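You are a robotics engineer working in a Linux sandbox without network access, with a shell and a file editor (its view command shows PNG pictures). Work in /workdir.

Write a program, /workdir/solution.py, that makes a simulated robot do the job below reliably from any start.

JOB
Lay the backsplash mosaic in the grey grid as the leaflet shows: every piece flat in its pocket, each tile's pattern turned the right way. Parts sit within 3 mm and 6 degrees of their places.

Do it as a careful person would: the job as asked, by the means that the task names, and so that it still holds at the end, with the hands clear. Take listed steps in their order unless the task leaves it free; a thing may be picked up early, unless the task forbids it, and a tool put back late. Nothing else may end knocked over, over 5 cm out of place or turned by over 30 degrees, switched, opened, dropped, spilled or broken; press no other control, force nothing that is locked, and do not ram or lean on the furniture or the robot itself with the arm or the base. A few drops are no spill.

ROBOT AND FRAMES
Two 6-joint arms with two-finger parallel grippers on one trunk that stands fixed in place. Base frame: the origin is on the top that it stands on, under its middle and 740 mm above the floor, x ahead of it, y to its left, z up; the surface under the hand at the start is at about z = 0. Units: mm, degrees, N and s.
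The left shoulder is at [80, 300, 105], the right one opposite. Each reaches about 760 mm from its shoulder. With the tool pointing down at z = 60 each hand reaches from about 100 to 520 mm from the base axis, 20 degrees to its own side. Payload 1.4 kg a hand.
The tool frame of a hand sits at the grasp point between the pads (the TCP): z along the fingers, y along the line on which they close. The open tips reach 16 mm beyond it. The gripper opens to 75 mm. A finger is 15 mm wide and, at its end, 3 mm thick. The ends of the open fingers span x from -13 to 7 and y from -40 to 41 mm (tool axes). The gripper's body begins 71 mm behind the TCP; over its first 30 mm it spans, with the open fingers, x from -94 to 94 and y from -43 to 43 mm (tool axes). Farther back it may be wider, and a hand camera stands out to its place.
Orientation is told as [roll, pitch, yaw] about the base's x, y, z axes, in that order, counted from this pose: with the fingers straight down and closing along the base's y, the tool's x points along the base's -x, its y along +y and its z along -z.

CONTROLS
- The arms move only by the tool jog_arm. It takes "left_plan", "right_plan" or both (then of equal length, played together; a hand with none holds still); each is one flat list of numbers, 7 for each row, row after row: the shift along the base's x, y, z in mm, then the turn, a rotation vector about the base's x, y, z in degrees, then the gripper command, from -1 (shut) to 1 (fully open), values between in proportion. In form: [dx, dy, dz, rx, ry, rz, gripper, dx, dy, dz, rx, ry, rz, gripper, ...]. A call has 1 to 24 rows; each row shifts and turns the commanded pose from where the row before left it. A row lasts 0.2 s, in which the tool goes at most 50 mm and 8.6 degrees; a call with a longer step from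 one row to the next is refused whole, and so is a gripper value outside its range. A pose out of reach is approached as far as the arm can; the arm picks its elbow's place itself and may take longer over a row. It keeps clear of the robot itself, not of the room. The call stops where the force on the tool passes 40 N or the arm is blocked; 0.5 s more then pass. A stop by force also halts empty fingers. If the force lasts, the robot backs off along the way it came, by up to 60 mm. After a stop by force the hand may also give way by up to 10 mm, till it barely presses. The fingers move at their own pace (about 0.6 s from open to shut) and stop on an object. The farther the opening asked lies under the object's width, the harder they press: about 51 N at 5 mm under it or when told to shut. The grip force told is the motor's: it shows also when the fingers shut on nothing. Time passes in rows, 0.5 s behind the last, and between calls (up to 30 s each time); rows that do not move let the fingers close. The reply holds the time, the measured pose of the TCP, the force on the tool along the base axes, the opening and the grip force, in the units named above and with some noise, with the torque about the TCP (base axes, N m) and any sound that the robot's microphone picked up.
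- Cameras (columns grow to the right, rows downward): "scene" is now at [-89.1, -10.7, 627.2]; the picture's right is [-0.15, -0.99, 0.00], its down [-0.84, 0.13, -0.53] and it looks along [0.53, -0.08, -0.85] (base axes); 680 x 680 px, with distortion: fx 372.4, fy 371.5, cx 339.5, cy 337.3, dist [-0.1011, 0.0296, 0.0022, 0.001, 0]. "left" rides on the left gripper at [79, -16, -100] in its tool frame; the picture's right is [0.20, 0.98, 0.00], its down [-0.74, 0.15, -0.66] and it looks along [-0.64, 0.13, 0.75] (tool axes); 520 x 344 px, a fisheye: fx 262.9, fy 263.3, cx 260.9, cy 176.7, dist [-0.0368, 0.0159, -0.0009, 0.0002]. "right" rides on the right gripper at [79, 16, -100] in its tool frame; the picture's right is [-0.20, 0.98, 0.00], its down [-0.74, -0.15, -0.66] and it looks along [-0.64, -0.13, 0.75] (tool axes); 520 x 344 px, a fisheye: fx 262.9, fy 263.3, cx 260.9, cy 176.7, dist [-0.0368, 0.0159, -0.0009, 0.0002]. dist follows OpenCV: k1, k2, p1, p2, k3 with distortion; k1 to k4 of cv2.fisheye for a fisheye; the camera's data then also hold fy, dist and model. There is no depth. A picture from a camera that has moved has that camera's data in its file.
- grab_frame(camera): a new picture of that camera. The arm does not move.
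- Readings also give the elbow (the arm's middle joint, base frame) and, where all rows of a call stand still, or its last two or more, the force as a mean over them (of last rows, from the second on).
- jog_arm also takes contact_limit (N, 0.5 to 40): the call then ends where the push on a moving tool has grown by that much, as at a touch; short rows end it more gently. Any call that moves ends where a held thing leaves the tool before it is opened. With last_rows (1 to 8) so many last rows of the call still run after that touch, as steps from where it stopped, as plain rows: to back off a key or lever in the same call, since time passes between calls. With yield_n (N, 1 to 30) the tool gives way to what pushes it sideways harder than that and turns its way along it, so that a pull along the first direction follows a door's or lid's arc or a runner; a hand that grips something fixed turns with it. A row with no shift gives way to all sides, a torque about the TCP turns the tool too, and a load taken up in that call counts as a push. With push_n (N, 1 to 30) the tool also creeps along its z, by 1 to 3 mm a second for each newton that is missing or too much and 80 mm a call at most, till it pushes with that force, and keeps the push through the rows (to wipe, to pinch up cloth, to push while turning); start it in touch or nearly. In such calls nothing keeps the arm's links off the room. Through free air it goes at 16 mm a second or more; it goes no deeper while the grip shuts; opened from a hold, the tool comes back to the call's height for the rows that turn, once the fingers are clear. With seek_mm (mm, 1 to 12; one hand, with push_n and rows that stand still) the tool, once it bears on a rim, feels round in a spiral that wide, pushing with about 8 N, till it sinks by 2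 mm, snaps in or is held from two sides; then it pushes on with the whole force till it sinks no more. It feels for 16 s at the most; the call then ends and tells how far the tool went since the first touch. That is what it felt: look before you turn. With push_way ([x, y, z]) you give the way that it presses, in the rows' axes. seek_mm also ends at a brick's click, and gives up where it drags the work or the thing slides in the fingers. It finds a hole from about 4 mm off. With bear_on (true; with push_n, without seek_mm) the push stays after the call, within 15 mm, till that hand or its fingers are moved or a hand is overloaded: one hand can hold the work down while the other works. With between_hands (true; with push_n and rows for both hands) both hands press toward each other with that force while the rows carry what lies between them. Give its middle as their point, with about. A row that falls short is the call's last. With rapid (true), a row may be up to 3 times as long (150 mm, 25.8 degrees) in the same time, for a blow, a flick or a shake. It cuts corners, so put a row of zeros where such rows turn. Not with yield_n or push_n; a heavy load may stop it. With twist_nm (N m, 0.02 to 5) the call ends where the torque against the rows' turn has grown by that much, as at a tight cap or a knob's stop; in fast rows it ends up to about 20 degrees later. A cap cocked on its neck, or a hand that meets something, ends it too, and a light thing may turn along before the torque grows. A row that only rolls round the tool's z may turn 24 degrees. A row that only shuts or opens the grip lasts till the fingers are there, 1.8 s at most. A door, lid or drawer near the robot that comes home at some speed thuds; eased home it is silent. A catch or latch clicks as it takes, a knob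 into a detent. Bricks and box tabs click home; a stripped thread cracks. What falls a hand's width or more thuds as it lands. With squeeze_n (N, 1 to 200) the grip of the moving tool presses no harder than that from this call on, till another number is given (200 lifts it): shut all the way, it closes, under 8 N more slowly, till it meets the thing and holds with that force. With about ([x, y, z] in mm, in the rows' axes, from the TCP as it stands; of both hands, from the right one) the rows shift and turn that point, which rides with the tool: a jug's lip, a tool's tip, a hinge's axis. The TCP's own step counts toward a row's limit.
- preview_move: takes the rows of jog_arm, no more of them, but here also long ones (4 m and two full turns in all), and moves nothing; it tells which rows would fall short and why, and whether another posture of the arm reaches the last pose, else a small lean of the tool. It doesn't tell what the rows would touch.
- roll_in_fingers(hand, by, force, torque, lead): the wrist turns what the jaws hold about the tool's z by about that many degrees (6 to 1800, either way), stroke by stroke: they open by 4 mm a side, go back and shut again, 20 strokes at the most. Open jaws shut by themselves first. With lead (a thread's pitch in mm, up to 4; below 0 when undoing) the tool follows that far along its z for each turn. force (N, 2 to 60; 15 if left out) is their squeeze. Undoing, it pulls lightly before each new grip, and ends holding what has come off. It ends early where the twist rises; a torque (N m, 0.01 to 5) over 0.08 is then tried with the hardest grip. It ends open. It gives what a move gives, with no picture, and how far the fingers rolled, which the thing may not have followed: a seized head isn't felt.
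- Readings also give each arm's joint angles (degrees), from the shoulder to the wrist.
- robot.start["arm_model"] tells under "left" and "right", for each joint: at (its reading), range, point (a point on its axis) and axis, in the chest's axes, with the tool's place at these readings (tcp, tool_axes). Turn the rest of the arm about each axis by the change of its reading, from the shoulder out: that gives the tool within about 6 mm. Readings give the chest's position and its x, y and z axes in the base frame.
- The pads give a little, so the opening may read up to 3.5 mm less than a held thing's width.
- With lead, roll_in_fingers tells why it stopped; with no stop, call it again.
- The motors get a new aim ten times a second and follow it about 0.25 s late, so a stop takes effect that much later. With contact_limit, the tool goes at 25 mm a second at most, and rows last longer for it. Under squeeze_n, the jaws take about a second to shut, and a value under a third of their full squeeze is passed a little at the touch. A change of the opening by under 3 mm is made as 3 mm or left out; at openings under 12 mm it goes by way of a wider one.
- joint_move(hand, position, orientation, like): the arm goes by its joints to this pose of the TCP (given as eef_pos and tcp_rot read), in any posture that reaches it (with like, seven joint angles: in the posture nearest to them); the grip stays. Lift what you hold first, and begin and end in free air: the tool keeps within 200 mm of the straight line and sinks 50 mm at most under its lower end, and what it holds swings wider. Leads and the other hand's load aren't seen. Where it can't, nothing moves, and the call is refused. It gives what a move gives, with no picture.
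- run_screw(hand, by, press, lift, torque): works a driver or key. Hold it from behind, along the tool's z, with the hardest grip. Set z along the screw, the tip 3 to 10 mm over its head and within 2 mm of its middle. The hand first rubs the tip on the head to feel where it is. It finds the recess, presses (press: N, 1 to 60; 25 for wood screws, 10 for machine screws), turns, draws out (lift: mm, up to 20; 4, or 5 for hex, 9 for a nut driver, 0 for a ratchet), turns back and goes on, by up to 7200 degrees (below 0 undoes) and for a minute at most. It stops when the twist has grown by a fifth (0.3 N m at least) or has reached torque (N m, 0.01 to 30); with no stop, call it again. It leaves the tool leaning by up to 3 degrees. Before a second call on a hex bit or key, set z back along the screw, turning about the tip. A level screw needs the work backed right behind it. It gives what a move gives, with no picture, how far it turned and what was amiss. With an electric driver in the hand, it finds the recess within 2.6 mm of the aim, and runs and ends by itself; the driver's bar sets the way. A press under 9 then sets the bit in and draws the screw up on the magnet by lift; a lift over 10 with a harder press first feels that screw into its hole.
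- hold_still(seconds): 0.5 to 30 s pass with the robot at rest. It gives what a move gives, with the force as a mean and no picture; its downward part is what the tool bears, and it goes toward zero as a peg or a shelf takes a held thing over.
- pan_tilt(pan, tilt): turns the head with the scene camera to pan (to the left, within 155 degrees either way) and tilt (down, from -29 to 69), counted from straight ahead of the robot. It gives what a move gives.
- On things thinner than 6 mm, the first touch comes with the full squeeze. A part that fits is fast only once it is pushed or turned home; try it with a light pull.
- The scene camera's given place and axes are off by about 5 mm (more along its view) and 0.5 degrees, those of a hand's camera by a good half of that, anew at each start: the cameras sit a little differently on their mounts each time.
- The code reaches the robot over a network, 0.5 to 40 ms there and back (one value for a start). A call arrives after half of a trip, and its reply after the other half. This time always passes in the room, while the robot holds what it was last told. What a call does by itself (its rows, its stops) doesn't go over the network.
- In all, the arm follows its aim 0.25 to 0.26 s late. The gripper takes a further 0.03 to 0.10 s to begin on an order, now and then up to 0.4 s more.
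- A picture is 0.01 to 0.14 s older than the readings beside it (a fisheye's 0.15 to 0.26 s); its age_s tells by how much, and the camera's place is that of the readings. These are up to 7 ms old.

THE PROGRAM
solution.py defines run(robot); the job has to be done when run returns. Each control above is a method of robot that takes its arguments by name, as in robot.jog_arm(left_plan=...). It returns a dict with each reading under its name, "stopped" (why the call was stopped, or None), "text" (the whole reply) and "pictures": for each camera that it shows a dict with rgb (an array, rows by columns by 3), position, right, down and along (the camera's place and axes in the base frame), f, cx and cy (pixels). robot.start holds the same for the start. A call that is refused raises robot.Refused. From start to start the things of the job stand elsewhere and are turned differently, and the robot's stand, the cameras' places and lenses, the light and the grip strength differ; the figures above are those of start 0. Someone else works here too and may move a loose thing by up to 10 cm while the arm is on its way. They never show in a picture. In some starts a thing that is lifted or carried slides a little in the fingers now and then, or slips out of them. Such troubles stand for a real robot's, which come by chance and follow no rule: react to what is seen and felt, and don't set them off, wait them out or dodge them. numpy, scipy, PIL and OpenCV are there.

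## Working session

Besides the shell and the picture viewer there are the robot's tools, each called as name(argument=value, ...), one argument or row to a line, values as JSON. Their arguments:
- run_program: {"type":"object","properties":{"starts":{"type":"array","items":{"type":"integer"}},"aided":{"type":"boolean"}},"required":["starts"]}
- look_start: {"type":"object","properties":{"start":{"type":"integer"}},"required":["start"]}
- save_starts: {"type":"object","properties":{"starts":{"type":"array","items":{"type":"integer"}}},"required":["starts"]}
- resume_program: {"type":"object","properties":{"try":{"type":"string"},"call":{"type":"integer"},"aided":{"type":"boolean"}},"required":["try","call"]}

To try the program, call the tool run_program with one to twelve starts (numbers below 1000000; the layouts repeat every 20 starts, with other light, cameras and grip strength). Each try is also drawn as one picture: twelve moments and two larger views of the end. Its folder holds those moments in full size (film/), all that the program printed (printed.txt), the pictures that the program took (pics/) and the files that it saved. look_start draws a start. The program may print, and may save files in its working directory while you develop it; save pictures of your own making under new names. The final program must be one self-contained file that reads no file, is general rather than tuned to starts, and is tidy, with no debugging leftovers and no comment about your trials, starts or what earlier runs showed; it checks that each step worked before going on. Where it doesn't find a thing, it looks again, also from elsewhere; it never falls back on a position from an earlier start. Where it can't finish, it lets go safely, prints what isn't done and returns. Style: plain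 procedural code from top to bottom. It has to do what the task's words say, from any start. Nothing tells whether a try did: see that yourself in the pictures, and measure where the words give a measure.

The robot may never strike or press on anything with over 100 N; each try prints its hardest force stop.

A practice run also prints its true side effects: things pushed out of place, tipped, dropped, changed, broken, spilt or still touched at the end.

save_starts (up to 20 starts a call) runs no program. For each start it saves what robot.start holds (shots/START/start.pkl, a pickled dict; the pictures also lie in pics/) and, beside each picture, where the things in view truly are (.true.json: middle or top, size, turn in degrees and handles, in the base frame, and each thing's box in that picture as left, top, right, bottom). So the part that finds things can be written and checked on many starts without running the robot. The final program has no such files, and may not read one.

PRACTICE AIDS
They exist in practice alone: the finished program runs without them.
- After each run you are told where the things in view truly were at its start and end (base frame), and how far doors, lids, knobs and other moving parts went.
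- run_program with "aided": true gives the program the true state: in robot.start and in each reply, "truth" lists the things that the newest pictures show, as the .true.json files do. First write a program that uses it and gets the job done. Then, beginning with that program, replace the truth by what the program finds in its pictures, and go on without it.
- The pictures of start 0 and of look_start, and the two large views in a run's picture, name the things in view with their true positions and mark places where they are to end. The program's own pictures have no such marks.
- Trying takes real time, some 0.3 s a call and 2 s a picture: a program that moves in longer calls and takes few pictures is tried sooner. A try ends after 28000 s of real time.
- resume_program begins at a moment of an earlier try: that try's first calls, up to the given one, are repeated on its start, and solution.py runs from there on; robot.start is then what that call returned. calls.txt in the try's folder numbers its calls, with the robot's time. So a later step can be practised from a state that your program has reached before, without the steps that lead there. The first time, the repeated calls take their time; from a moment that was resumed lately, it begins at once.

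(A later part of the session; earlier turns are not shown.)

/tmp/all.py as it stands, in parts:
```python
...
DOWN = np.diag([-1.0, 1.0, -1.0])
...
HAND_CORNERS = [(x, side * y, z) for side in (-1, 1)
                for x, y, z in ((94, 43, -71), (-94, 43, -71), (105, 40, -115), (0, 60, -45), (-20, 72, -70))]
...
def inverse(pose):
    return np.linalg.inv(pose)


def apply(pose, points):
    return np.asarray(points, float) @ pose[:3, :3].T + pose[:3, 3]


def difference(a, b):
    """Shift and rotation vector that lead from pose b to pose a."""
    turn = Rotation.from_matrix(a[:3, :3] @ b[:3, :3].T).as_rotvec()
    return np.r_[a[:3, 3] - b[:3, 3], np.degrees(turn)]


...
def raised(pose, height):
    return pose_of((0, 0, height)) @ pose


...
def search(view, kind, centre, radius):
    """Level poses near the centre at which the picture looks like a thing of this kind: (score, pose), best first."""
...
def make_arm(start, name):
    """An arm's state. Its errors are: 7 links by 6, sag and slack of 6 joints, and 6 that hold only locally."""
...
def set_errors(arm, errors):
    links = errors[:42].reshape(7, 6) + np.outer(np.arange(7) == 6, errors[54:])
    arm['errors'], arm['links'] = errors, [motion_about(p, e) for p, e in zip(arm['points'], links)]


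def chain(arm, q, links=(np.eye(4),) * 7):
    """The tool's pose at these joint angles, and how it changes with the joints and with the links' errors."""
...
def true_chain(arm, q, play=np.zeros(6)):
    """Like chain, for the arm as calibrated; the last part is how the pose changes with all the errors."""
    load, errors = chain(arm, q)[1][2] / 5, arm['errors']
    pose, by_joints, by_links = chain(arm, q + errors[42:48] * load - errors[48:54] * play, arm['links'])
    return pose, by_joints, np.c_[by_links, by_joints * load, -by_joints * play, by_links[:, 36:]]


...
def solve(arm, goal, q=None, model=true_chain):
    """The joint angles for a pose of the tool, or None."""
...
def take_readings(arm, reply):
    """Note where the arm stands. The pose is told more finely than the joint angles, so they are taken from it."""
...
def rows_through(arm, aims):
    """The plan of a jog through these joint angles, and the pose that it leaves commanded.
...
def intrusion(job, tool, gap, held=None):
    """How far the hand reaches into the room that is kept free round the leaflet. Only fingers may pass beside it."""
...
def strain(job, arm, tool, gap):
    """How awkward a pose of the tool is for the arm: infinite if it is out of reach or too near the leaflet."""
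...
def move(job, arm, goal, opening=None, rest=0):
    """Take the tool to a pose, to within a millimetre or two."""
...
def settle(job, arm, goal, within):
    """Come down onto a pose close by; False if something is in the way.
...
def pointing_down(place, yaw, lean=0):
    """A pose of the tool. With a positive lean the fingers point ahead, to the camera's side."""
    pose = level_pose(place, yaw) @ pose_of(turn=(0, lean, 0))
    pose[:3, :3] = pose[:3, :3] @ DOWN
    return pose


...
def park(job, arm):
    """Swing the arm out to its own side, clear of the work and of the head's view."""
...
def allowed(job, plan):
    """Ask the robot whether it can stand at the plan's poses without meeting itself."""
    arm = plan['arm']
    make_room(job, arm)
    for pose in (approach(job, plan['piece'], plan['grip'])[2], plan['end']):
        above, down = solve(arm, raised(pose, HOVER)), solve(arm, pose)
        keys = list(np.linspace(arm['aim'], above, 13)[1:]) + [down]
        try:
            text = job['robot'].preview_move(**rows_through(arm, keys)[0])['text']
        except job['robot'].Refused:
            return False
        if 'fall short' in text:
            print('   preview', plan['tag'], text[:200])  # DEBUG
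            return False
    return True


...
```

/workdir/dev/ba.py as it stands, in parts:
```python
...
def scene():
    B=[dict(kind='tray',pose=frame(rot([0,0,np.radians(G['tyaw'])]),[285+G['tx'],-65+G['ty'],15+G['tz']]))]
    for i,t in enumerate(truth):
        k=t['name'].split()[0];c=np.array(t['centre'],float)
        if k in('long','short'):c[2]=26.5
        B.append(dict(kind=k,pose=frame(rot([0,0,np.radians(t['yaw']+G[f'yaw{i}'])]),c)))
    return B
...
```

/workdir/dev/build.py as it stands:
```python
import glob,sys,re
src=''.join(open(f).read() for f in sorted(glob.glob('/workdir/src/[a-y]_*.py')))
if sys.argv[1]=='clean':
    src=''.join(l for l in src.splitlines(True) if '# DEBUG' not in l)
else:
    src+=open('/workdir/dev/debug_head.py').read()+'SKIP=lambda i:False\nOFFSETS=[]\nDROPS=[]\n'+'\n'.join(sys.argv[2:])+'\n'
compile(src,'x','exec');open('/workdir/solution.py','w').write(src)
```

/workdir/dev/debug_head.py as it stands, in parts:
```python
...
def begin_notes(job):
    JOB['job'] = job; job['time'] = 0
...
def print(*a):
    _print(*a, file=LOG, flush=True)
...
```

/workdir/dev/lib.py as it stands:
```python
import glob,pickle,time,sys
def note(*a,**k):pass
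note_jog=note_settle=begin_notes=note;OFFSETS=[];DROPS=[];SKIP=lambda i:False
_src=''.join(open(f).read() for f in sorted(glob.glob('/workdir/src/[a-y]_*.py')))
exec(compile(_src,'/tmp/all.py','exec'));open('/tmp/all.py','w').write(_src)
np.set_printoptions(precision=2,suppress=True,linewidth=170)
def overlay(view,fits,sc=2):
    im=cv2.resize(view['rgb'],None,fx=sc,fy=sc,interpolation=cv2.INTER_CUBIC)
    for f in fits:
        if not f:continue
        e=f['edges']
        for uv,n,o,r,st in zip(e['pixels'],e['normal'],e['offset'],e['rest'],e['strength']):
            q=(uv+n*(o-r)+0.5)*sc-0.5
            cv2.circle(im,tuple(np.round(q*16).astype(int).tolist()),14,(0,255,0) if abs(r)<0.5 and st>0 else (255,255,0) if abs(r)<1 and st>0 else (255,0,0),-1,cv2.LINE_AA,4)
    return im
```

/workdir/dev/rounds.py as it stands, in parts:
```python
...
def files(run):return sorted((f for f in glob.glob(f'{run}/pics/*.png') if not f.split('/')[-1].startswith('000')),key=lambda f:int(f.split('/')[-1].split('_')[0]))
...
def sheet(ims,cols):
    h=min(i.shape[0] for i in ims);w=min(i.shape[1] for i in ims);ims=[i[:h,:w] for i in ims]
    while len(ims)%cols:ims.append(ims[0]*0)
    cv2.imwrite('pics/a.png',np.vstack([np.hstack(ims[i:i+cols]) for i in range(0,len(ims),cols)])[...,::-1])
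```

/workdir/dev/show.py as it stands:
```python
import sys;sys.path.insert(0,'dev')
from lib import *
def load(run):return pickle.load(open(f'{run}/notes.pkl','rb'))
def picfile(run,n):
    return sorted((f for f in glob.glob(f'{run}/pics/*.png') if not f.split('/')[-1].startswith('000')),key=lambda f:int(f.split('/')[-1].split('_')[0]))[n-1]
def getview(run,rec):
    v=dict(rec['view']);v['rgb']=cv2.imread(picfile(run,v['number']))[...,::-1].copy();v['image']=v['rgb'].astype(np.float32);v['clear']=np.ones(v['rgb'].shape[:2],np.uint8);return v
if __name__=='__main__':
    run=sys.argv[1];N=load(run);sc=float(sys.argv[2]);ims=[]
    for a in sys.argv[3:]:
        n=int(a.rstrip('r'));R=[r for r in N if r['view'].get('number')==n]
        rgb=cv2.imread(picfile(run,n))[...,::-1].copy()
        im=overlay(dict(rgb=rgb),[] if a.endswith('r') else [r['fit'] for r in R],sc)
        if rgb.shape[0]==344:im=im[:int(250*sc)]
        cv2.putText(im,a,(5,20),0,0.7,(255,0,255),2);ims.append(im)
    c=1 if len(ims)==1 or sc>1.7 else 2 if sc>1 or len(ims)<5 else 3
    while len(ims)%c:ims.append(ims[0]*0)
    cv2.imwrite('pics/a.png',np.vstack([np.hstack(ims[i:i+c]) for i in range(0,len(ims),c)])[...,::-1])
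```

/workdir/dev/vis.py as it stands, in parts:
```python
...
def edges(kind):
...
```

```bash
cd /workdir && python3 - <<'E'
import pickle,numpy as np
np.set_printoptions(precision=2,suppress=True,linewidth=190)
J=pickle.load(open('runs/012_start40/jogs.pkl','rb'))
for j in J:
    if 1409<j['t']<1475:print(round(j['t']),len(j['aims']),j['q'],'lag',j['aims'][-1]-j['q'],j['force'],j['gap'],j.get('way',''))
E
python3 dev/show.py runs/012_start40 1.3 210 211 213 215
```

```text
1410 14 [-30.09 -20.73 138.93  54.85  75.05 105.43] lag [-0.41  0.88 -0.83 -0.07 -0.14 -1.42] [0.7, 0.1, -0.3] 74.6 
1411 2 [-29.86 -22.68 138.73  56.28  75.08 106.24] lag [-0.29  1.08 -1.    0.55  0.12 -1.22] [0.5, 0.8, -1.2] 74.6 
1417 24 [-10.3    2.8  110.34  60.5   89.39   8.95] lag [-0.18 -0.33  0.05 -0.75  0.41 -3.01] [1.1, 0.6, -0.1] 74.6 
1419 7 [ -8.81   1.48 110.97  58.26  88.63  -8.31] lag [-0.2  -0.45  0.18 -0.81 -0.45 -2.43] [0.0, 1.8, 0.1] 74.6 
1421 7 [ -8.95   3.27 116.26  51.28  88.58  -8.74] lag [-0.19 -0.35  0.58 -0.98 -0.08 -2.04] [-0.2, -0.9, 1.1] 74.6 
1422 2 [ -6.08   3.17 116.86  50.55  88.73  -6.4 ] lag [ 0.1  -0.44  0.44 -1.04  0.5  -0.8 ] [1.9, 0.6, -0.1] 30.2 
1424 7 [ -5.79   3.86 119.28  47.25  88.73  -6.3 ] lag [-0.15 -0.1   0.51 -1.09  0.52 -0.95] [-0.4, -0.1, 0.6] 30.2 [ 1.  1.  1. -1.  1.  1.]
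1426 7 [ -5.81   3.92 119.33  46.83  88.77  -6.42] lag [-0.15 -0.07  0.38 -0.78  0.55 -0.99] [-0.1, 0.6, 0.5] 30.2 [ 1.  1.  1. -1.  1.  1.]
1427 7 [ -5.92   4.1  118.89  47.28  88.82  -6.82] lag [-0.07 -0.17  0.67 -1.15  0.58 -0.78] [-0.1, -0.6, 0.0] 30.2 [ 1.  1.  1. -1.  1.  1.]
1429 7 [ -5.85   4.17 119.28  46.81  88.95  -6.66] lag [-0.11 -0.24  0.36 -0.83  0.53 -1.15] [-0.3, 0.2, -0.3] 30.2 [ 1.  1.  1. -1.  1.  1.]
1431 7 [ -5.9    4.17 118.96  47.02  88.95  -7.19] lag [-0.07 -0.29  0.57 -0.95  0.53 -0.76] [-0.6, 0.2, 1.6] 30.2 [ 1.  1.  1. -1.  1.  1.]
1433 3 [ -5.82   4.16 118.98  47.    89.13  -6.73] lag [-0.15 -0.28  0.55 -0.93  0.35 -1.23] [-1.0, -0.6, 2.5] 15.2 
1434 3 [ -6.15   2.32 113.69  53.64  88.92  -6.45] lag [ 0.12 -0.59  0.07  0.61  0.08 -0.99] [0.4, -1.2, -1.7] 15.2 
1439 24 [ 65.52  36.06  67.87  65.87  87.46 -14.94] lag [-0.03 -1.    1.58 -0.37 -0.06 -2.19] [-0.5, 2.1, -1.2] 15.2 
1441 6 [ 73.84  41.1   59.12  69.82  87.37 -16.31] lag [-0.08 -1.06  2.02 -0.96 -0.11 -2.17] [-1.5, 3.4, -2.9] 15.2 
1442 5 [ 73.61  40.97  62.97  65.97  87.43 -16.33] lag [-0.09 -1.93  2.65 -1.96 -0.4  -2.14] [0.8, -0.8, -2.3] 15.2 
1445 7 [ 73.73  40.31  66.48  62.23  87.28 -16.76] lag [ 0.02 -0.98  1.81 -1.2   0.59 -0.9 ] [0.0, -1.0, 0.6] 15.2 [ 1.  1.  1. -1.  1.  1.]
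1446 7 [ 73.83  40.2   66.88  61.88  87.43 -16.94] lag [-0.04 -1.03  1.57 -0.94  0.46 -0.71] [1.7, -1.8, -0.3] 15.2 [ 1.  1.  1. -1.  1.  1.]
1448 7 [ 73.79  40.27  66.3   62.47  87.21 -16.6 ] lag [ 0.01 -1.29  2.35 -1.48  0.64 -1.05] [1.2, 1.9, -1.4] 15.2 [ 1.  1.  1. -1.  1.  1.]
1450 7 [ 73.85  40.29  65.95  62.81  87.52 -16.63] lag [-0.03 -1.49  2.9  -2.02  0.38 -1.02] [0.1, 1.5, -0.7] 15.2 [ 1.  1.  1. -1.  1.  1.]
1452 7 [ 73.8   39.84  66.96  61.77  87.37 -16.66] lag [ 0.02 -1.04  1.9  -1.14  0.44 -1.  ] [-0.3, -0.2, 0.4] 15.2 [ 1.  1.  1. -1.  1.  1.]
1453 2 [ 73.37  39.78  65.58  62.86  86.77 -17.45] lag [ 0.03 -1.78  2.48 -1.15 -0.21 -1.83] [-1.1, 0.4, -2.9] 15.2 
1454 2 [ 73.57  40.61  58.41  68.41  86.96 -17.3 ] lag [-0.08 -1.46  2.75 -0.93  0.06 -0.97] [-1.2, 1.9, -1.2] 15.2 
1456 4 [ 73.65  40.31  60.41  68.56  87.11 -16.94] lag [ 0.04 -1.71  2.35 -1.6   0.6  -0.91] [0.0, -1.9, -1.0] 15.2 
1457 5 [ 73.71  40.29  63.3   65.46  87.14 -16.97] lag [-0.03 -1.7   2.68 -1.75  0.43 -1.11] [0.0, -1.0, -0.7] 15.2 
1459 7 [ 73.77  39.74  67.14  61.62  87.26 -16.58] lag [ 0.09 -0.98  1.88 -1.1   0.53 -0.85] [0.5, -0.8, -0.3] 15.2 [ 1.  1.  1. -1.  1.  1.]
1460 2 [ 73.53  39.5   66.56  62.26  86.77 -17.1 ] lag [-0.09 -1.54  1.65 -0.68 -0.24 -1.96] [0.5, -0.9, -2.1] 15.2 
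1461 2 [ 73.6   39.53  60.58  67.04  86.83 -17.05] lag [ 0.05 -0.76  1.28  0.17  0.2  -0.88] [-1.6, 3.2, -0.6] 15.2 
1462 4 [ 73.72  39.77  60.68  68.47  87.27 -16.66] lag [ 0.02 -1.18  2.24 -0.97  0.42 -1.03] [-0.6, 0.1, -0.3] 15.2 
1464 6 [ 73.68  39.88  64.78  64.57  87.27 -16.62] lag [-0.07 -1.54  1.9  -1.26  0.18 -0.99] [0.7, -3.2, 0.0] 15.2 
1466 7 [ 73.76  39.73  67.18  61.78  87.31 -16.6 ] lag [ 0.07 -1.13  2.04 -1.4   0.55 -0.67] [-0.7, -1.5, -0.2] 15.2 [ 1.  1.  1. -1.  1.  1.]
1468 7 [ 73.88  39.56  67.2   61.78  87.48 -16.58] lag [-0.01 -0.96  2.02 -1.39  0.41 -0.7 ] [0.4, -0.5, -0.6] 15.2 [ 1.  1.  1. -1.  1.  1.]
1470 7 [ 73.9   39.67  66.99  61.91  87.37 -16.66] lag [-0.03 -1.07  2.23 -1.53  0.49 -0.61] [-0.3, 0.9, -0.6] 15.2 [ 1.  1.  1. -1.  1.  1.]
1471 2 [ 73.5   39.66  65.61  62.7   86.91 -16.92] lag [-0.06 -1.86  2.81 -1.24 -0.31 -1.98] [-1.1, 1.9, -1.8] 15.2 
1472 3 [ 73.69  40.42  58.99  67.99  87.07 -16.79] lag [-0.05 -1.39  2.32 -0.79  0.08 -0.94] [-0.6, 2.7, -0.4] 15.2 
```

View /workdir/pics/a.png

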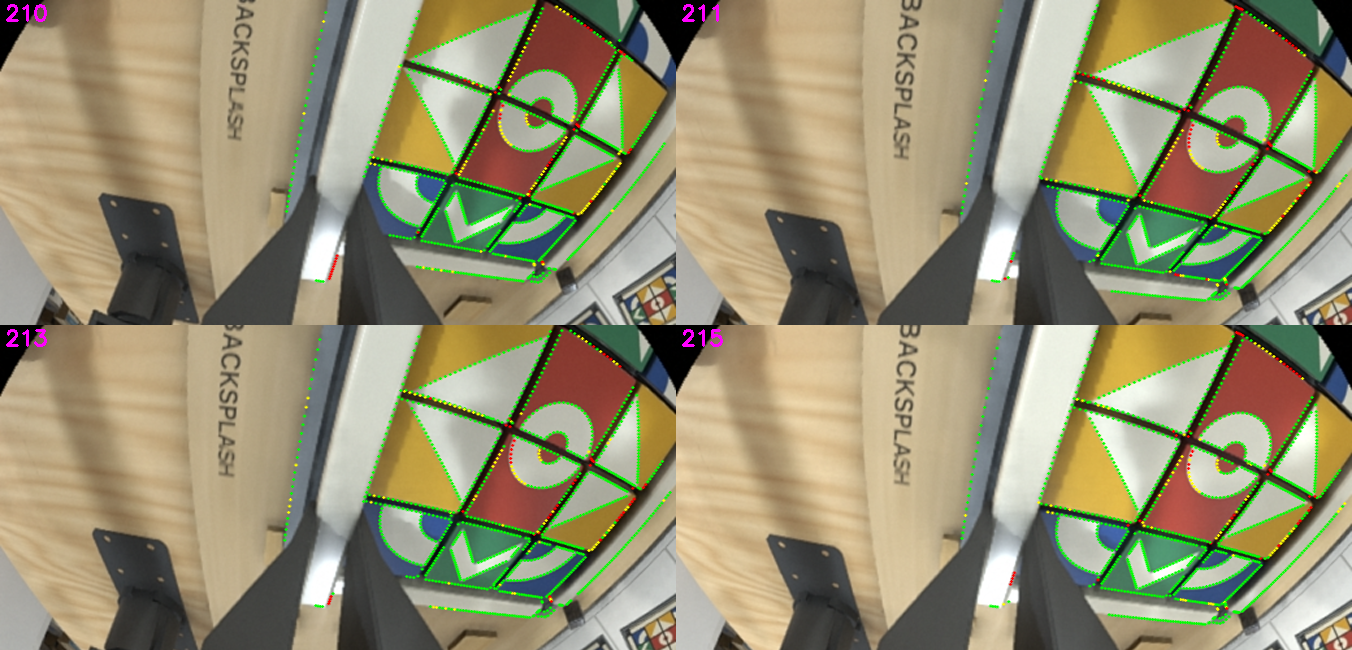

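```bash
cd /workdir && cat > dev/x8.py <<'E'
import sys;sys.path.insert(0,'dev')
from lib import *
st=pickle.load(open('shots/0/start.pkl','rb'));A={n:make_arm(st,n) for n in('left','right')}
for run in sorted(glob.glob(sys.argv[1])):
  J=pickle.load(open(run+'/jogs.pkl','rb'))
  for name in A:
    a=A[name];acc=[];print(run,name)
    for j in J:
        if j['arm']!=name:continue
        acc.append(difference(chain(a,j['aims'][-1])[0],chain(a,j['q'])[0]))
        if j['stopped'] or len(acc)==int(sys.argv[2]):
            print('   ',round(j['t']),len(acc),np.median(acc,0),(j['stopped'] or '')[:260]);acc=[]
E
python3 dev/x8.py 'runs/012_start4*' 45
```

```text
runs/012_start40 left
    142 22 [-0.39  0.77  0.37  0.33 -0.01 -0.22] stopped in row 3 (left hand): the held thing left the tool; the commanded pose is now the measured one
    557 45 [ 0.78  0.35 -0.63  0.15 -0.18  0.5 ] 
    843 45 [ 0.39  0.61 -0.58 -0.1  -0.28  0.13] 
    1040 45 [ 0.73  0.57 -0.65 -0.18 -0.23  0.17] 
    1381 45 [ 0.42  1.06 -0.15 -0.09 -0.16  0.27] 
    1479 45 [ 1.02  2.77  0.13  0.08 -0.62 -0.87] 
    1564 45 [ 0.78  2.07 -0.53  0.   -0.57 -0.87] 
    1688 45 [ 1.38  2.21  0.18  0.29 -0.33 -0.86] 
    1780 45 [ 1.07  2.58 -1.16 -0.13 -0.53 -0.82] 
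runs/012_start40 right
    293 45 [ 0.96 -2.33 -0.14  0.08  0.    0.17] 
    395 45 [ 1.05 -3.04  0.17  0.1  -0.13  0.18] 
    490 45 [ 0.93 -3.16  0.07  0.11 -0.42  0.16] 
    670 45 [ 0.81 -3.17 -0.29 -0.05 -0.33  0.16] 
    725 24 [ 0.95 -3.02  0.19  0.1  -0.04  0.15] stopped in row 12 (right hand): the held thing left the tool; the commanded pose is now the measured one
    1169 45 [-0.03  0.38  0.31 -0.26  0.06 -0.71] 
    1211 17 [ 0.11  1.13  0.08 -0.19  0.24 -1.14] stopped in row 3 (right hand): the held thing left the tool; the commanded pose is now the measured one
    1327 45 [ 0.44 -0.18 -0.08 -0.15  0.03 -0.48] 
    1878 45 [ 1.06 -0.6   0.51 -0.2  -0.33 -0.44] 
    1920 23 [-1.93 -1.15 -1.55 -0.06  0.42 -0.44] stopped in row 3 (right hand): the force on the tool passed its limit at 44 N (the readings are from after the stop); the commanded pose is now the measured one
runs/012_start43 left
    491 45 [ 0.27  0.5  -0.23  0.25 -0.06  0.49] 
    701 45 [ 0.51 -0.78 -0.29  0.04 -0.13  0.53] 
    935 45 [ 0.24 -0.2   0.06  0.03 -0.02  0.57] 
    1166 45 [ 0.95 -0.52  1.17 -0.14 -0.29  0.48] 
    1286 45 [ 0.72 -0.09 -1.28  0.21 -0.08  0.71] 
    1560 45 [-0.11  1.17  0.17 -0.34  0.05 -0.01] 
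runs/012_start43 right
    288 45 [ 0.66 -0.43 -0.29 -0.29 -0.19 -0.27] 
    388 45 [ 0.74 -0.33  0.2  -0.09 -0.21 -0.25] 
    567 45 [ 0.42 -0.24 -0.09 -0.27 -0.07 -0.22] 
    780 45 [ 0.46 -0.54 -0.16 -0.18 -0.12 -0.15] 
    1006 45 [ 0.04 -0.34 -0.04 -0.08 -0.06 -0.11] 
    1340 19 [ 0.14 -0.02 -0.2  -0.14  0.   -0.16] stopped in row 22 (right hand): the arm was blocked (hand on something outside); the commanded pose is now the measured one
    1459 45 [ 3.16 -2.22  1.8  -0.75 -0.25  0.26] 
```

```bash
cd /workdir && cat > dev/x9.py <<'E'
import sys;sys.path.insert(0,'dev')
from rounds import *
ims=[]
for run,ns in(('runs/012_start40',(259,260,261,262,263)),('runs/012_start43',(204,205,206,207,208))):
    s=cv2.imread(glob.glob(run+'/pics/*scene.png')[0] if 0 else files(run)[0])[...,::-1];ims.append(cv2.resize(s[120:340,280:612],(520,344),interpolation=cv2.INTER_CUBIC))
    ims+=[cv2.imread(files(run)[n-1])[...,::-1] for n in ns]
sheet(ims,3)
E
python3 dev/x9.py; grep -n -B6 -A3 "497.56" runs/012_start40/log.txt | cut -c1-150;  grep -n -B6 -A3 "449.29" runs/012_start43/log.txt | cut -c1-150
```

```text
817-     #257 grid (0.91, 548) [-0.33  0.12 -0.83 -0.06  0.1   0.01]
818-  ROUND placed corner [252, 253, 254, 255, 256, 257] 0.6 [ 0.67 -0.47  0.25 -0.02  0.    0.06] [377.69  53.79  35.25]
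819-corner piece at (88, -114) ('right', -22, 0, 15.9) [ 471. -348.] t 1795.1 # 257
820-     #258 grid None None
821-     #258 grid None None
822-   locate corner 0.82 0.88 [ 0.3  -0.57  1.27 -0.32  0.7   6.92] 20.3 0.9 19.1
823:   STOP None [] [ 0.13 -0.47  0.66  6.32  0.41 -4.13] [ 497.56 -349.51   71.83] 75.0 [11.7, -0.1, 1.2]
824-     #259 grid (0.97, 479) [ 0.18  0.03  0.22  0.05  0.05 -0.03]
825-     #260 grid None None
826-     #260 grid None None
578-     #202 grid (0.88, 533) [-0.12 -0.16  0.36 -0.06  0.13  0.09]
579-  ROUND placed corner [197, 198, 199, 200, 201, 202] 0.48 [-1.15 -0.84  2.77  0.03 -0.    0.88] [369.2    2.44  37.77]
580-corner piece at (88, -114) ('right', -22, 90, 16.1) [ 464. -371.] t 1326.4 # 202
581-     #203 grid None None
582-     #203 grid None None
583-   locate corner 0.84 0.78 [ 0.89 -2.23  1.25 -0.26 -0.41 15.93] 20.2 0.81 19.0
584:   STOP stopped in row 22 (right hand): the arm was blocked (hand on something outside); the comma [] [  4.68  -6.63  14.1   -6.84   9.61 -16.74] 
585-     #204 grid (0.98, 569) [-0.65  0.26  0.45  0.14  0.12  0.12]
586-     #205 grid (1.0, 10) [ 0.59  0.03  0.37  0.04 -0.02 -0.07]
587-     #205 grid (1.0, 10) [ 0.59  0.01  0.27  0.06  0.   -0.12]
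```

View /workdir/pics/a.png

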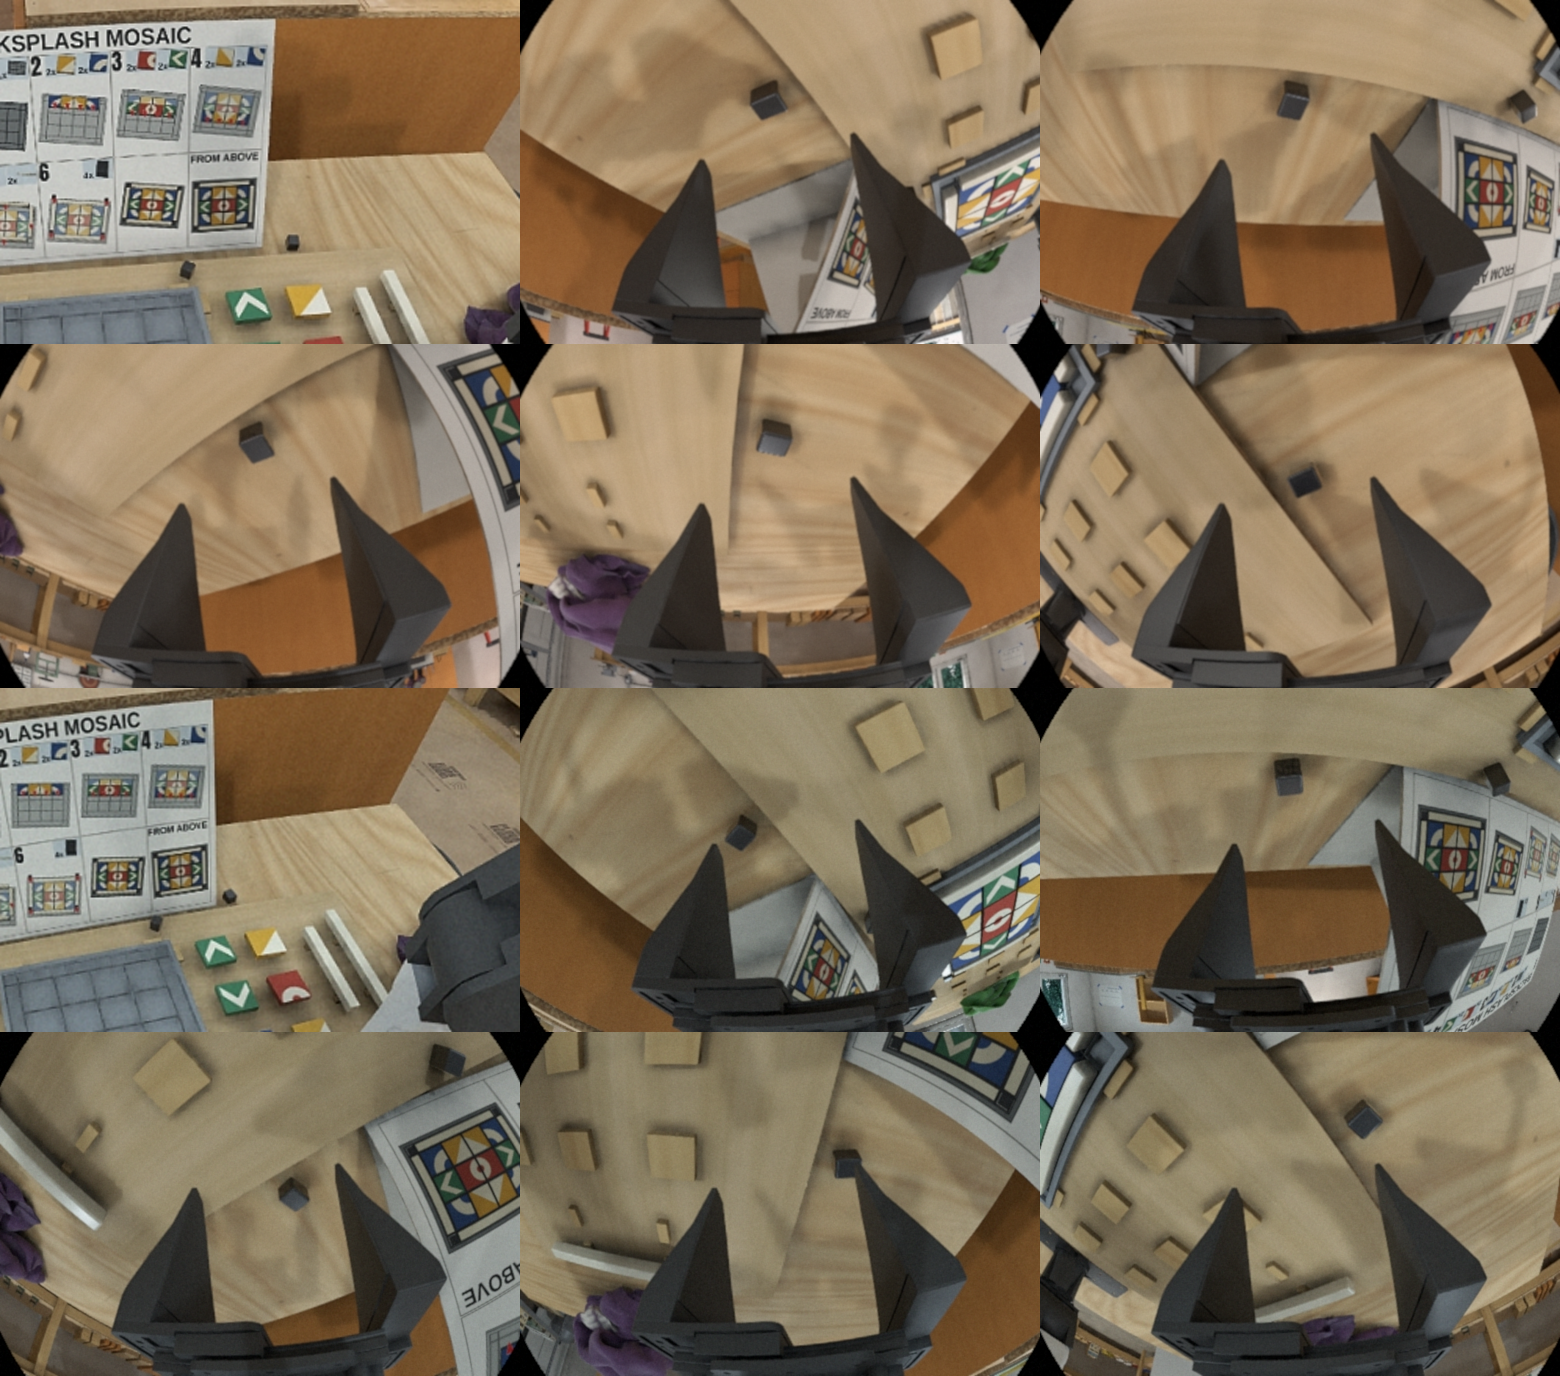

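```bash
cd /workdir && cat > dev/x10.py <<'E'
import sys;sys.path.insert(0,'dev')
from show import *
st=pickle.load(open('shots/0/start.pkl','rb'))
for run,t0,t1 in(('runs/012_start40',1795,1815),('runs/012_start43',1326,1345),('runs/012_start43',1390,1700),('runs/012_start40',1815,2000)):
    J=pickle.load(open(run+'/jogs.pkl','rb'));N=load(run);th=[r for r in N if 'things' in r][-1]['things'];job=dict(things=th)
    A={n:make_arm(st,n) for n in('left','right')}
    for n in A:set_errors(A[n],[r for r in N if r.get('arm',{}).get('name')==n][-1]['arm']['errors'])
    L=th[1]['pose'];print(run,'leaflet centre',L[:3,3],'foot',apply(L,(-150,-211,0)),apply(L,(-150,211,0)))
    for j in J:
        if t0<j['t']<t1 and (j['stopped'] or np.abs(j['aims'][-1]-j['q']).max()>5):
            a=A[j['arm']];print(' t',j['t'],j['arm'],j['stopped'],j['force'])
            for q in list(j['aims'][-12::3])+[j['q']]:
                T=true_chain(a,q)[0];P=apply(inverse(L)@T,HAND_CORNERS);k=P[:,2].argmin()
                print('   ',q,T[:3,3],'intr %.0f'%intrusion(job,T,75),HAND_CORNERS[k],P[k])
E
python3 dev/x10.py
```

```text
runs/012_start40 leaflet centre [551.64 -93.84 129.93] foot [ 477.27 -305.1     0.09] [476.04 116.9   -0.05]
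 t 1811.5 right None [11.7, -0.1, 1.2]
    [  3.01  29.71  82.32  67.73 102.66 -94.36] [ 473.13 -352.1    70.22] intr -2 (0, -60, -45) [ -23.65 -242.99   10.34]
    [   3.96   26.66   87.99   63.1   105.05 -102.7 ] [ 474.04 -350.85   69.25] intr -4 (0, -60, -45) [ -26.3  -230.75   11.85]
    [   4.5    23.94   92.92   58.71  106.66 -109.7 ] [ 474.75 -349.86   68.46] intr -6 (0, -60, -45) [ -29.19 -221.55   14.25]
    [   4.37   24.41   92.26   52.39  106.25 -105.57] [ 498.45 -348.86   72.56] intr 5 (0, -60, -45) [  -9.51 -225.29    2.7 ]
runs/012_start43 leaflet centre [ 535.31 -135.88  129.93] foot [ 460.4  -346.97    0.13] [460.21  75.03  -0.08]
 t 1339.9 right stopped in row 22 (right hand): the arm was blocked (hand on something outside); the commanded pose is now the measured one [-1.7, -0.6, -0.9]
    [ -7.63  32.    74.19  71.96  90.18 -51.46] [ 441.68 -382.01   77.69] intr -1 (-94, -43, -71) [  21.01 -217.53    9.27]
    [ -4.27  33.07  74.31  74.61  95.85 -62.93] [ 439.53 -380.38   75.66] intr -1 (-94, -43, -71) [   5.22 -185.25    9.26]
    [ -0.68  31.42  79.22  72.74 102.71 -74.01] [ 438.27 -378.73   73.68] intr -9 (-94, -43, -71) [ -15.9  -155.87   16.83]
    [  2.44  27.14  88.22  66.85 109.28 -84.35] [ 434.69 -377.24   71.9 ] intr -14 (-20, -72, -70) [ -10.51 -207.76   23.19]
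    [ -0.64  30.58  80.38  68.78 103.31 -73.92] [ 448.95 -380.17   73.68] intr -4 (-94, -43, -71) [  -9.07 -156.78   12.15]
runs/012_start43 leaflet centre [ 535.31 -135.88  129.93] foot [ 460.4  -346.97    0.13] [460.21  75.03  -0.08]
 t 1554.6 left None [0.1, -3.4, -0.4]
    [ 94.02  11.21 111.99  55.65 114.63 -80.95] [160.06   1.66  67.47] intr -271 (94, 43, -71) [-122.23   99.59  297.44]
    [ 95.44   5.81 119.18  49.22 116.66 -91.44] [157.84   1.95  67.7 ] intr -271 (94, -43, -71) [-123.01  175.56  301.18]
    [  96.1     0.93  125.29   43.39  117.66 -100.88] [156.03   2.21  67.88] intr -267 (94, -43, -71) [-121.38  167.41  301.34]
    [  96.17   -3.65  130.7    37.94  117.85 -109.84] [154.44   2.46  68.04] intr -265 (94, -43, -71) [-120.51  160.32  302.35]
    [ 88.92  22.36  96.42  67.68 107.69 -58.01] [164.28   0.99  63.92] intr -251 (94, 43, -71) [-118.03  132.86  274.55]
 t 1622.7 right None [-1.1, -0.4, -1.1]
    [ 32.67 -20.43 134.    61.71  90.05 -21.  ] [ 194.63 -227.04   65.79] intr -219 (-94, -43, -71) [-113.39  -48.74  227.32]
    [ 36.99 -18.09 132.84  63.96  90.76 -35.17] [ 195.53 -226.81   66.17] intr -215 (-20, -72, -70) [-126.86  -97.98  234.71]
    [ 42.48 -17.4  132.93  65.87  93.04 -48.94] [ 196.35 -226.4    66.62] intr -215 (0, -60, -45) [-155.16  -89.26  233.03]
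    [ 48.22 -18.71 134.48  66.98  96.25 -61.55] [ 196.97 -225.92   67.08] intr -215 (0, -60, -45) [-156.83  -67.27  236.13]
    [ 28.7  -27.32 138.05  58.47  92.97   7.56] [ 190.1  -226.58   63.99] intr -226 (-94, -43, -71) [-109.47 -105.87  234.11]
 t 1623.4 right None [-1.7, 0.3, -1.6]
    [ 35.6  -21.25 134.41  63.33  88.88 -39.37] [ 194.54 -228.61   66.41] intr -216 (-20, -72, -70) [-126.87  -99.45  236.64]
    [ 39.33 -21.01 134.4   65.24  89.65 -53.88] [ 195.77 -228.14   67.  ] intr -215 (0, -60, -45) [-155.19  -92.52  233.54]
    [ 42.08 -21.69 134.95  66.46  90.73 -64.2 ] [ 196.58 -227.76   67.42] intr -215 (0, -60, -45) [-155.36  -77.36  234.38]
    [ 43.87 -22.57 135.59  67.16  91.62 -71.12] [ 197.08 -227.49   67.7 ] intr -215 (94, -43, -71) [-122.71 -160.61  232.35]
    [ 28.71 -27.33 138.03  58.49  92.95   7.47] [ 190.09 -226.58   64.09] intr -226 (-94, -43, -71) [-109.37 -105.72  234.15]
 t 1624.2 right None [-1.7, -1.5, -0.7]
    [ 29.16 -24.42 136.28  59.7   92.08  -1.44] [ 192.27 -228.88   65.13] intr -220 (-94, -43, -71) [-107.85  -90.52  227.86]
    [ 31.17 -20.38 133.95  61.69  90.66 -14.73] [ 194.14 -228.63   65.91] intr -216 (-94, -43, -71) [-111.09  -62.47  223.55]
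    [ 34.54 -17.09 132.07  63.91  90.96 -26.8 ] [ 196.01 -228.26   66.74] intr -217 (-94, -43, -71) [-118.88  -34.62  226.65]
    [ 36.87 -15.72 131.36  65.08  91.75 -33.14] [ 197.05 -228.     67.22] intr -215 (-94, -43, -71) [-125.21  -20.08  231.59]
    [ 28.69 -27.3  138.02  58.48  92.95   7.45] [ 190.19 -226.58   64.09] intr -226 (-94, -43, -71) [-109.32 -105.72  234.06]
 t 1634.5 right None [1.0, 1.2, 0.3]
    [  9.24 -25.86 138.01  68.33  88.56  83.39] [ 197.07 -225.99   67.2 ] intr -214 (-20, 72, -70) [-125.85  -95.01  231.23]
    [  3.58 -29.86 141.23  68.45  83.62  92.33] [ 196.52 -226.37   66.92] intr -215 (0, 60, -45) [-155.37  -96.87  232.44]
    [ -1.29 -36.28 145.41  68.24  78.98 102.31] [ 195.93 -226.67   66.67] intr -215 (0, 60, -45) [-158.8  -115.73  236.34]
    [ -3.28 -41.12 148.03  68.12  76.73 108.85] [ 195.58 -226.78   66.54] intr -216 (0, 60, -45) [-162.07 -125.43  240.59]
    [  2.18 -32.32 142.71  68.09  82.61  95.62] [ 196.86 -227.27   66.64] intr -215 (0, 60, -45) [-155.58 -103.44  233.54]
 t 1657.2 left None [-1.7, 4.3, -1.6]
    [36.65 35.08 56.86 77.31 97.34 51.72] [401.16  41.43 123.68] intr -74 (-94, -43, -71) [ 47.33 157.11  81.62]
    [46.77 38.63 51.53 79.77 97.08 55.3 ] [356.03 -21.97 120.28] intr -112 (-94, -43, -71) [ 20.09  84.06 120.36]
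    [54.93 41.77 46.55 82.08 96.84 58.17] [310.84 -67.44 117.53] intr -152 (-94, -43, -71) [ -6.7   30.93 159.89]
    [59.81 43.84 43.16 83.68 96.69 59.88] [280.37 -91.67 115.89] intr -179 (-94, -43, -71) [-24.6    2.2  186.83]
    [59.92 47.   36.73 85.27 97.04 59.23] [ 286.89 -102.08  118.93] intr -176 (-94, 43, -71) [-19.3   78.46 184.14]
runs/012_start40 leaflet centre [551.64 -93.84 129.93] foot [ 477.27 -305.1     0.09] [476.04 116.9   -0.05]
 t 1919.5 right stopped in row 3 (right hand): the force on the tool passed its limit at 44 N (the readings are from after the stop); the commanded pose is now the measured one [-7.4, 2.3, 13.8]
    [ -6.26  10.41 121.41  14.99  92.72   1.27] [ 446.82 -343.38   23.05] intr -11 (-94, 43, -71) [ -26.49 -213.16   54.89]
    [ -6.15   8.5  120.8   17.04  92.73   0.96] [ 445.03 -342.66   35.26] intr -19 (-94, 43, -71) [ -17.19 -211.71   63.6 ]
```

```bash
cd /workdir && cat > /tmp/probe.py <<'E'
def _run(robot):
    job = dict(robot=robot, arms=[make_arm(robot.start, name) for name in ('left', 'right')], things=[], doubts=[], spots=[])
    begin_notes(job); left, arm = job['arms']; park(job, left)
    home = pointing_down((330, -280, 130), 0); move(job, arm, home, rest=2)
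    def show(tag): print(tag, difference(arm['command'], chain(arm, arm['q'])[0]), job['time'])
    def sync(q):
        pose = chain(arm, q)[0]; rpy = Rotation.from_matrix(pose[:3, :3] @ DOWN).as_euler('xyz', degrees=True)
        t = time.time(); reply = robot.joint_move(hand='right', position=[float(v) for v in pose[:3, 3]], orientation=[float(v) for v in rpy], like=[float(v) for v in np.insert(q, 2, 0)])
        take_readings(arm, reply); arm['aim'], arm['command'] = q, pose; job['time'] = reply['time_s']; print('real', round(time.time() - t, 1), reply['text'][:260].replace('\n', ' | '))
    for k in range(3):
        arm['bias'] *= 0; settle(job, arm, home, 99); show('before')
        reply = robot.jog_arm(right_plan=[6, -5, 4, 1, 0, 2, 1] + [0, 0, 0, 0, 0, 0, 1] * 2); take_readings(arm, reply); show('desynced')
        sync(arm['aim']); show('synced')
    arm['bias'] *= 0; settle(job, arm, home, 99); show('end')
    print(robot.preview_move(right_plan=[0, 0, 1, 0, 0, 0, 1])['text'])
    rng, out = np.random.default_rng(0), []
    while len(out) < 700:
        if len(out) % 2:
            a, r = np.radians(rng.uniform(-40, 70)), rng.uniform(90, 200); xy = (80 + r * np.cos(a), -300 + r * np.sin(a))
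        else:
            xy = (rng.uniform(130, 230), rng.uniform(-150, 120))
        pose = pointing_down((*xy, rng.uniform(35, 110)), rng.uniform(-180, 180), rng.uniform(-30, 30))
        if strain(job, arm, pose, 75) > 30: continue
        q, above = solve(arm, pose), solve(arm, raised(pose, 60))
        if above is None: continue
        try:
            text = robot.preview_move(**rows_through(arm, list(np.linspace(arm['aim'], above, 9)[1:]) + [q])[0])['text']
        except robot.Refused: continue
        out.append((q, text))
    pickle.dump(out, open('probe.pkl', 'wb'))
E
python3 dev/build.py debug "$(cat /tmp/probe.py)"
```

```text
(no output)
```

run_program(
  starts=[0],
)

```text
start 0: the program ran to its end; ended at 44 s after 714 calls; force stops 0; side effects: none; picture: runs/013_start0/film.png
truly, at the start (base frame, mm): blue tile middle [180.0, 125.0, 24.0], turned -93.0 degrees; yellow tile middle [180.0, -335.0, 24.0], turned -178.0 degrees; yellow tile middle [265.0, 205.0, 24.0], turned -89.0 degrees; blue tile middle [180.0, -255.0, 24.0], turned -92.0 degrees; green tile middle [350.0, -255.0, 24.0], turned -87.0 degrees; red tile middle [265.0, -335.0, 24.0], turned 93.0 degrees; red tile middle [350.0, 205.0, 24.0], turned -2.0 degrees; green tile middle [265.0, -255.0, 24.0], turned 89.0 degrees; blue tile middle [180.0, 205.0, 24.0], turned -177.0 degrees; yellow tile middle [265.0, 125.0, 24.0], turned -1.0 degrees; yellow tile middle [350.0, -335.0, 24.0], turned 179.0 degrees; blue tile middle [350.0, 125.0, 24.0], turned 88.0 degrees; long border strip middle [285.0, 330.0, 27.0], turned 0.0 degrees; short border strip middle [285.0, 280.0, 27.0], turned 0.0 degrees; long border strip middle [285.0, -460.0, 27.0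], turned 0.0 degrees; short border strip middle [285.0, -410.0, 27.0], turned 0.0 degrees
truly, at the end (base frame, mm): blue tile middle [180.0, 125.0, 24.0], turned -93.0 degrees; yellow tile middle [180.0, -335.0, 24.0], turned -178.0 degrees; yellow tile middle [265.0, 205.0, 24.0], turned -89.0 degrees; blue tile middle [180.0, -255.0, 24.0], turned -92.0 degrees; green tile middle [350.0, -255.0, 24.0], turned -87.0 degrees; red tile middle [265.0, -335.0, 24.0], turned 93.0 degrees; red tile middle [350.0, 205.0, 24.0], turned -2.0 degrees; green tile middle [265.0, -255.0, 24.0], turned 89.0 degrees; blue tile middle [180.0, 205.0, 24.0], turned -177.0 degrees; yellow tile middle [265.0, 125.0, 24.0], turned -1.0 degrees; yellow tile middle [350.0, -335.0, 24.0], turned 179.0 degrees; blue tile middle [350.0, 125.0, 24.0], turned 88.0 degrees; long border strip middle [285.0, 330.0, 27.0], turned 0.0 degrees; short border strip middle [285.0, 280.0, 27.0], turned 0.0 degrees; long border strip middle [285.0, -460.0, 27.0], turned 0.0 degrees; short border strip middle [285.0, -410.0, 27.0], turned 0.0 degrees
real 97 cpu 9 empty []
```

```bash
cd /workdir && cat runs/013_start0/log.txt | cut -c1-330; cat > dev/x11.py <<'E'
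import sys;sys.path.insert(0,'dev')
from lib import *
import re,collections
st=pickle.load(open('shots/0/start.pkl','rb'));a=make_arm(st,'right')
P=pickle.load(open('runs/013_start0/probe.pkl','rb'));rows=[]
print(collections.Counter(re.sub(r'[-\d.]+','',t)[:110] for q,t in P).most_common(6))
hand=np.array([(x,y,z) for x in np.linspace(-94,94,7) for y in(-43,0,43) for z in(-71,-101)]+[(105,y,-115) for y in(-40,0,40)]+[(0,y,z) for y,z in((60,-45),(-60,-45),(72,-70),(-72,-70))])
for q,t in P:
    T=chain(a,q)[0];H=apply(T,hand);bad='fall short' in t and re.search(r'short: row [\d, ]*9',t) is not None
    rows.append((bad,np.linalg.norm(H[:,:2]-(80,-300),axis=1).min(),np.linalg.norm(H[:,:2],axis=1).min(),*q,np.linalg.norm(T[:2,3]-(80,-300))))
R=np.array(rows);np.save('/tmp/R.npy',R)
for name,k,edges,m in(('shoulder',1,range(0,150,10),np.arange(700)%2==1),('elbow',5,range(110,160,3),np.arange(700)%2==1),('trunk',2,range(0,150,10),np.arange(700)%2==0)):
    print(name,[(e,int(((R[:,k]>=e)&(R[:,k]<e+edges.step)&m&(R[:,0]==1)).sum()),int(((R[:,k]>=e)&(R[:,k]<e+edges.step)&m).sum())) for e in edges])
E
python3 dev/x11.py
```

```text
      settle [ 0.66 -0.1   0.09  0.03 -0.19 -0.1 ] [0. 0. 0. 0. 0. 0.]
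before [ 1.6  -0.4   0.4  -0.3  -0.71 -0.59] 11.9
desynced [-6.4   6.   -3.7  -0.8   0.28 -1.5 ] 11.9
real 0.7 time_s: 13.8 | left_eef_pos: [-42.1, 581.6, 170.5] | left_tcp_rot: [-0.1, -20.0, 109.6] | left_ft_force: [-0.6, 1.5, 1.1] | left_ft_torque: [-0.03, -0.03, -0.01] | left_finger_gap: 75.0 | left_finger_force: 0.1 | left_joint angles: [-110.0, -2.1, 0.0, 96.2, 66.0, 89.7, -0.5
synced [ 2.09 -0.14  0.03 -0.34 -0.56 -0.88] 13.8
      settle [ 0.16  0.    0.59 -0.07 -0.08 -0.1 ] [-0. -0. -0. -0. -0.  0.]
before [ 1.09 -0.34  0.93 -0.44 -0.56 -0.58] 15.8
desynced [-7.01  4.96 -4.27 -0.54  0.43 -1.59] 15.8
real 0.6 time_s: 17.6 | left_eef_pos: [-42.1, 581.5, 170.5] | left_tcp_rot: [-0.1, -20.0, 109.6] | left_ft_force: [-0.4, 0.6, 0.1] | left_ft_torque: [-0.04, -0.01, -0.02] | left_finger_gap: 75.0 | left_finger_force: 0.0 | left_joint angles: [-110.0, -2.2, 0.0, 96.2, 66.0, 89.7, -0.5
synced [ 0.69  0.55  0.03 -0.44 -0.66 -0.78] 17.6
      settle [-0.44 -0.29 -0.81  0.03 -0.09 -0.1 ] [ 0. -0. -0.  0.  0.  0.]
before [ 0.49 -0.65 -0.47 -0.34 -0.56 -0.58] 19.6
desynced [-6.01  5.45 -3.77 -0.54  0.33 -1.49] 19.6
real 0.6 time_s: 21.5 | left_eef_pos: [-42.1, 581.5, 170.5] | left_tcp_rot: [-0.1, -20.0, 109.6] | left_ft_force: [-0.3, 0.3, -0.4] | left_ft_torque: [0.0, -0.04, -0.02] | left_finger_gap: 75.0 | left_finger_force: 0.0 | left_joint angles: [-110.0, -2.2, 0.0, 96.2, 66.0, 89.7, -0.5]
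synced [ 0.79  0.26  0.53 -0.34 -0.76 -0.78] 21.5
      settle [-0.14  0.11 -0.31  0.13 -0.19 -0.  ] [-0. -0.  0. -0. -0.  0.]
end [ 0.79 -0.24  0.03 -0.24 -0.66 -0.48] 23.4
every row is in reach
[('every row is in reach', 493), ("right hand would fall short: row  (row : the arm would meet the robot's body; short by  mm and  degrees; no cl", 54), ('right hand would fall short: row ,  (row : joint  at its end ( is at the shoulder); short by  mm and  degrees;', 42), ('right hand would fall short: row , ,  (row : joint  at its end ( is at the shoulder); short by  mm and  degree', 38), ('right hand would fall short: row  (row : joint  at its end ( is at the shoulder); short by  mm and  degrees; a', 30), ('right hand would fall short: row , , , ,  (row : joint  at its end ( is at the shoulder); short by  mm and  de', 20)]
shoulder [(0, 9, 11), (10, 23, 28), (20, 11, 20), (30, 21, 40), (40, 9, 34), (50, 10, 35), (60, 5, 26), (70, 3, 31), (80, 3, 41), (90, 1, 24), (100, 0, 22), (110, 0, 17), (120, 1, 15), (130, 0, 6), (140, 0, 0)]
elbow [(110, 2, 7), (113, 4, 8), (116, 1, 12), (119, 0, 14), (122, 1, 30), (125, 0, 28), (128, 0, 30), (131, 3, 43), (134, 9, 46), (137, 16, 38), (140, 16, 35), (143, 15, 22), (146, 9, 10), (149, 8, 10), (152, 5, 6), (155, 3, 3), (158, 3, 3)]
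trunk [(0, 0, 1), (10, 0, 1), (20, 0, 4), (30, 0, 10), (40, 0, 6), (50, 2, 24), (60, 0, 14), (70, 1, 27), (80, 2, 36), (90, 0, 33), (100, 0, 30), (110, 0, 32), (120, 1, 36), (130, 2, 27), (140, 1, 27)]
```

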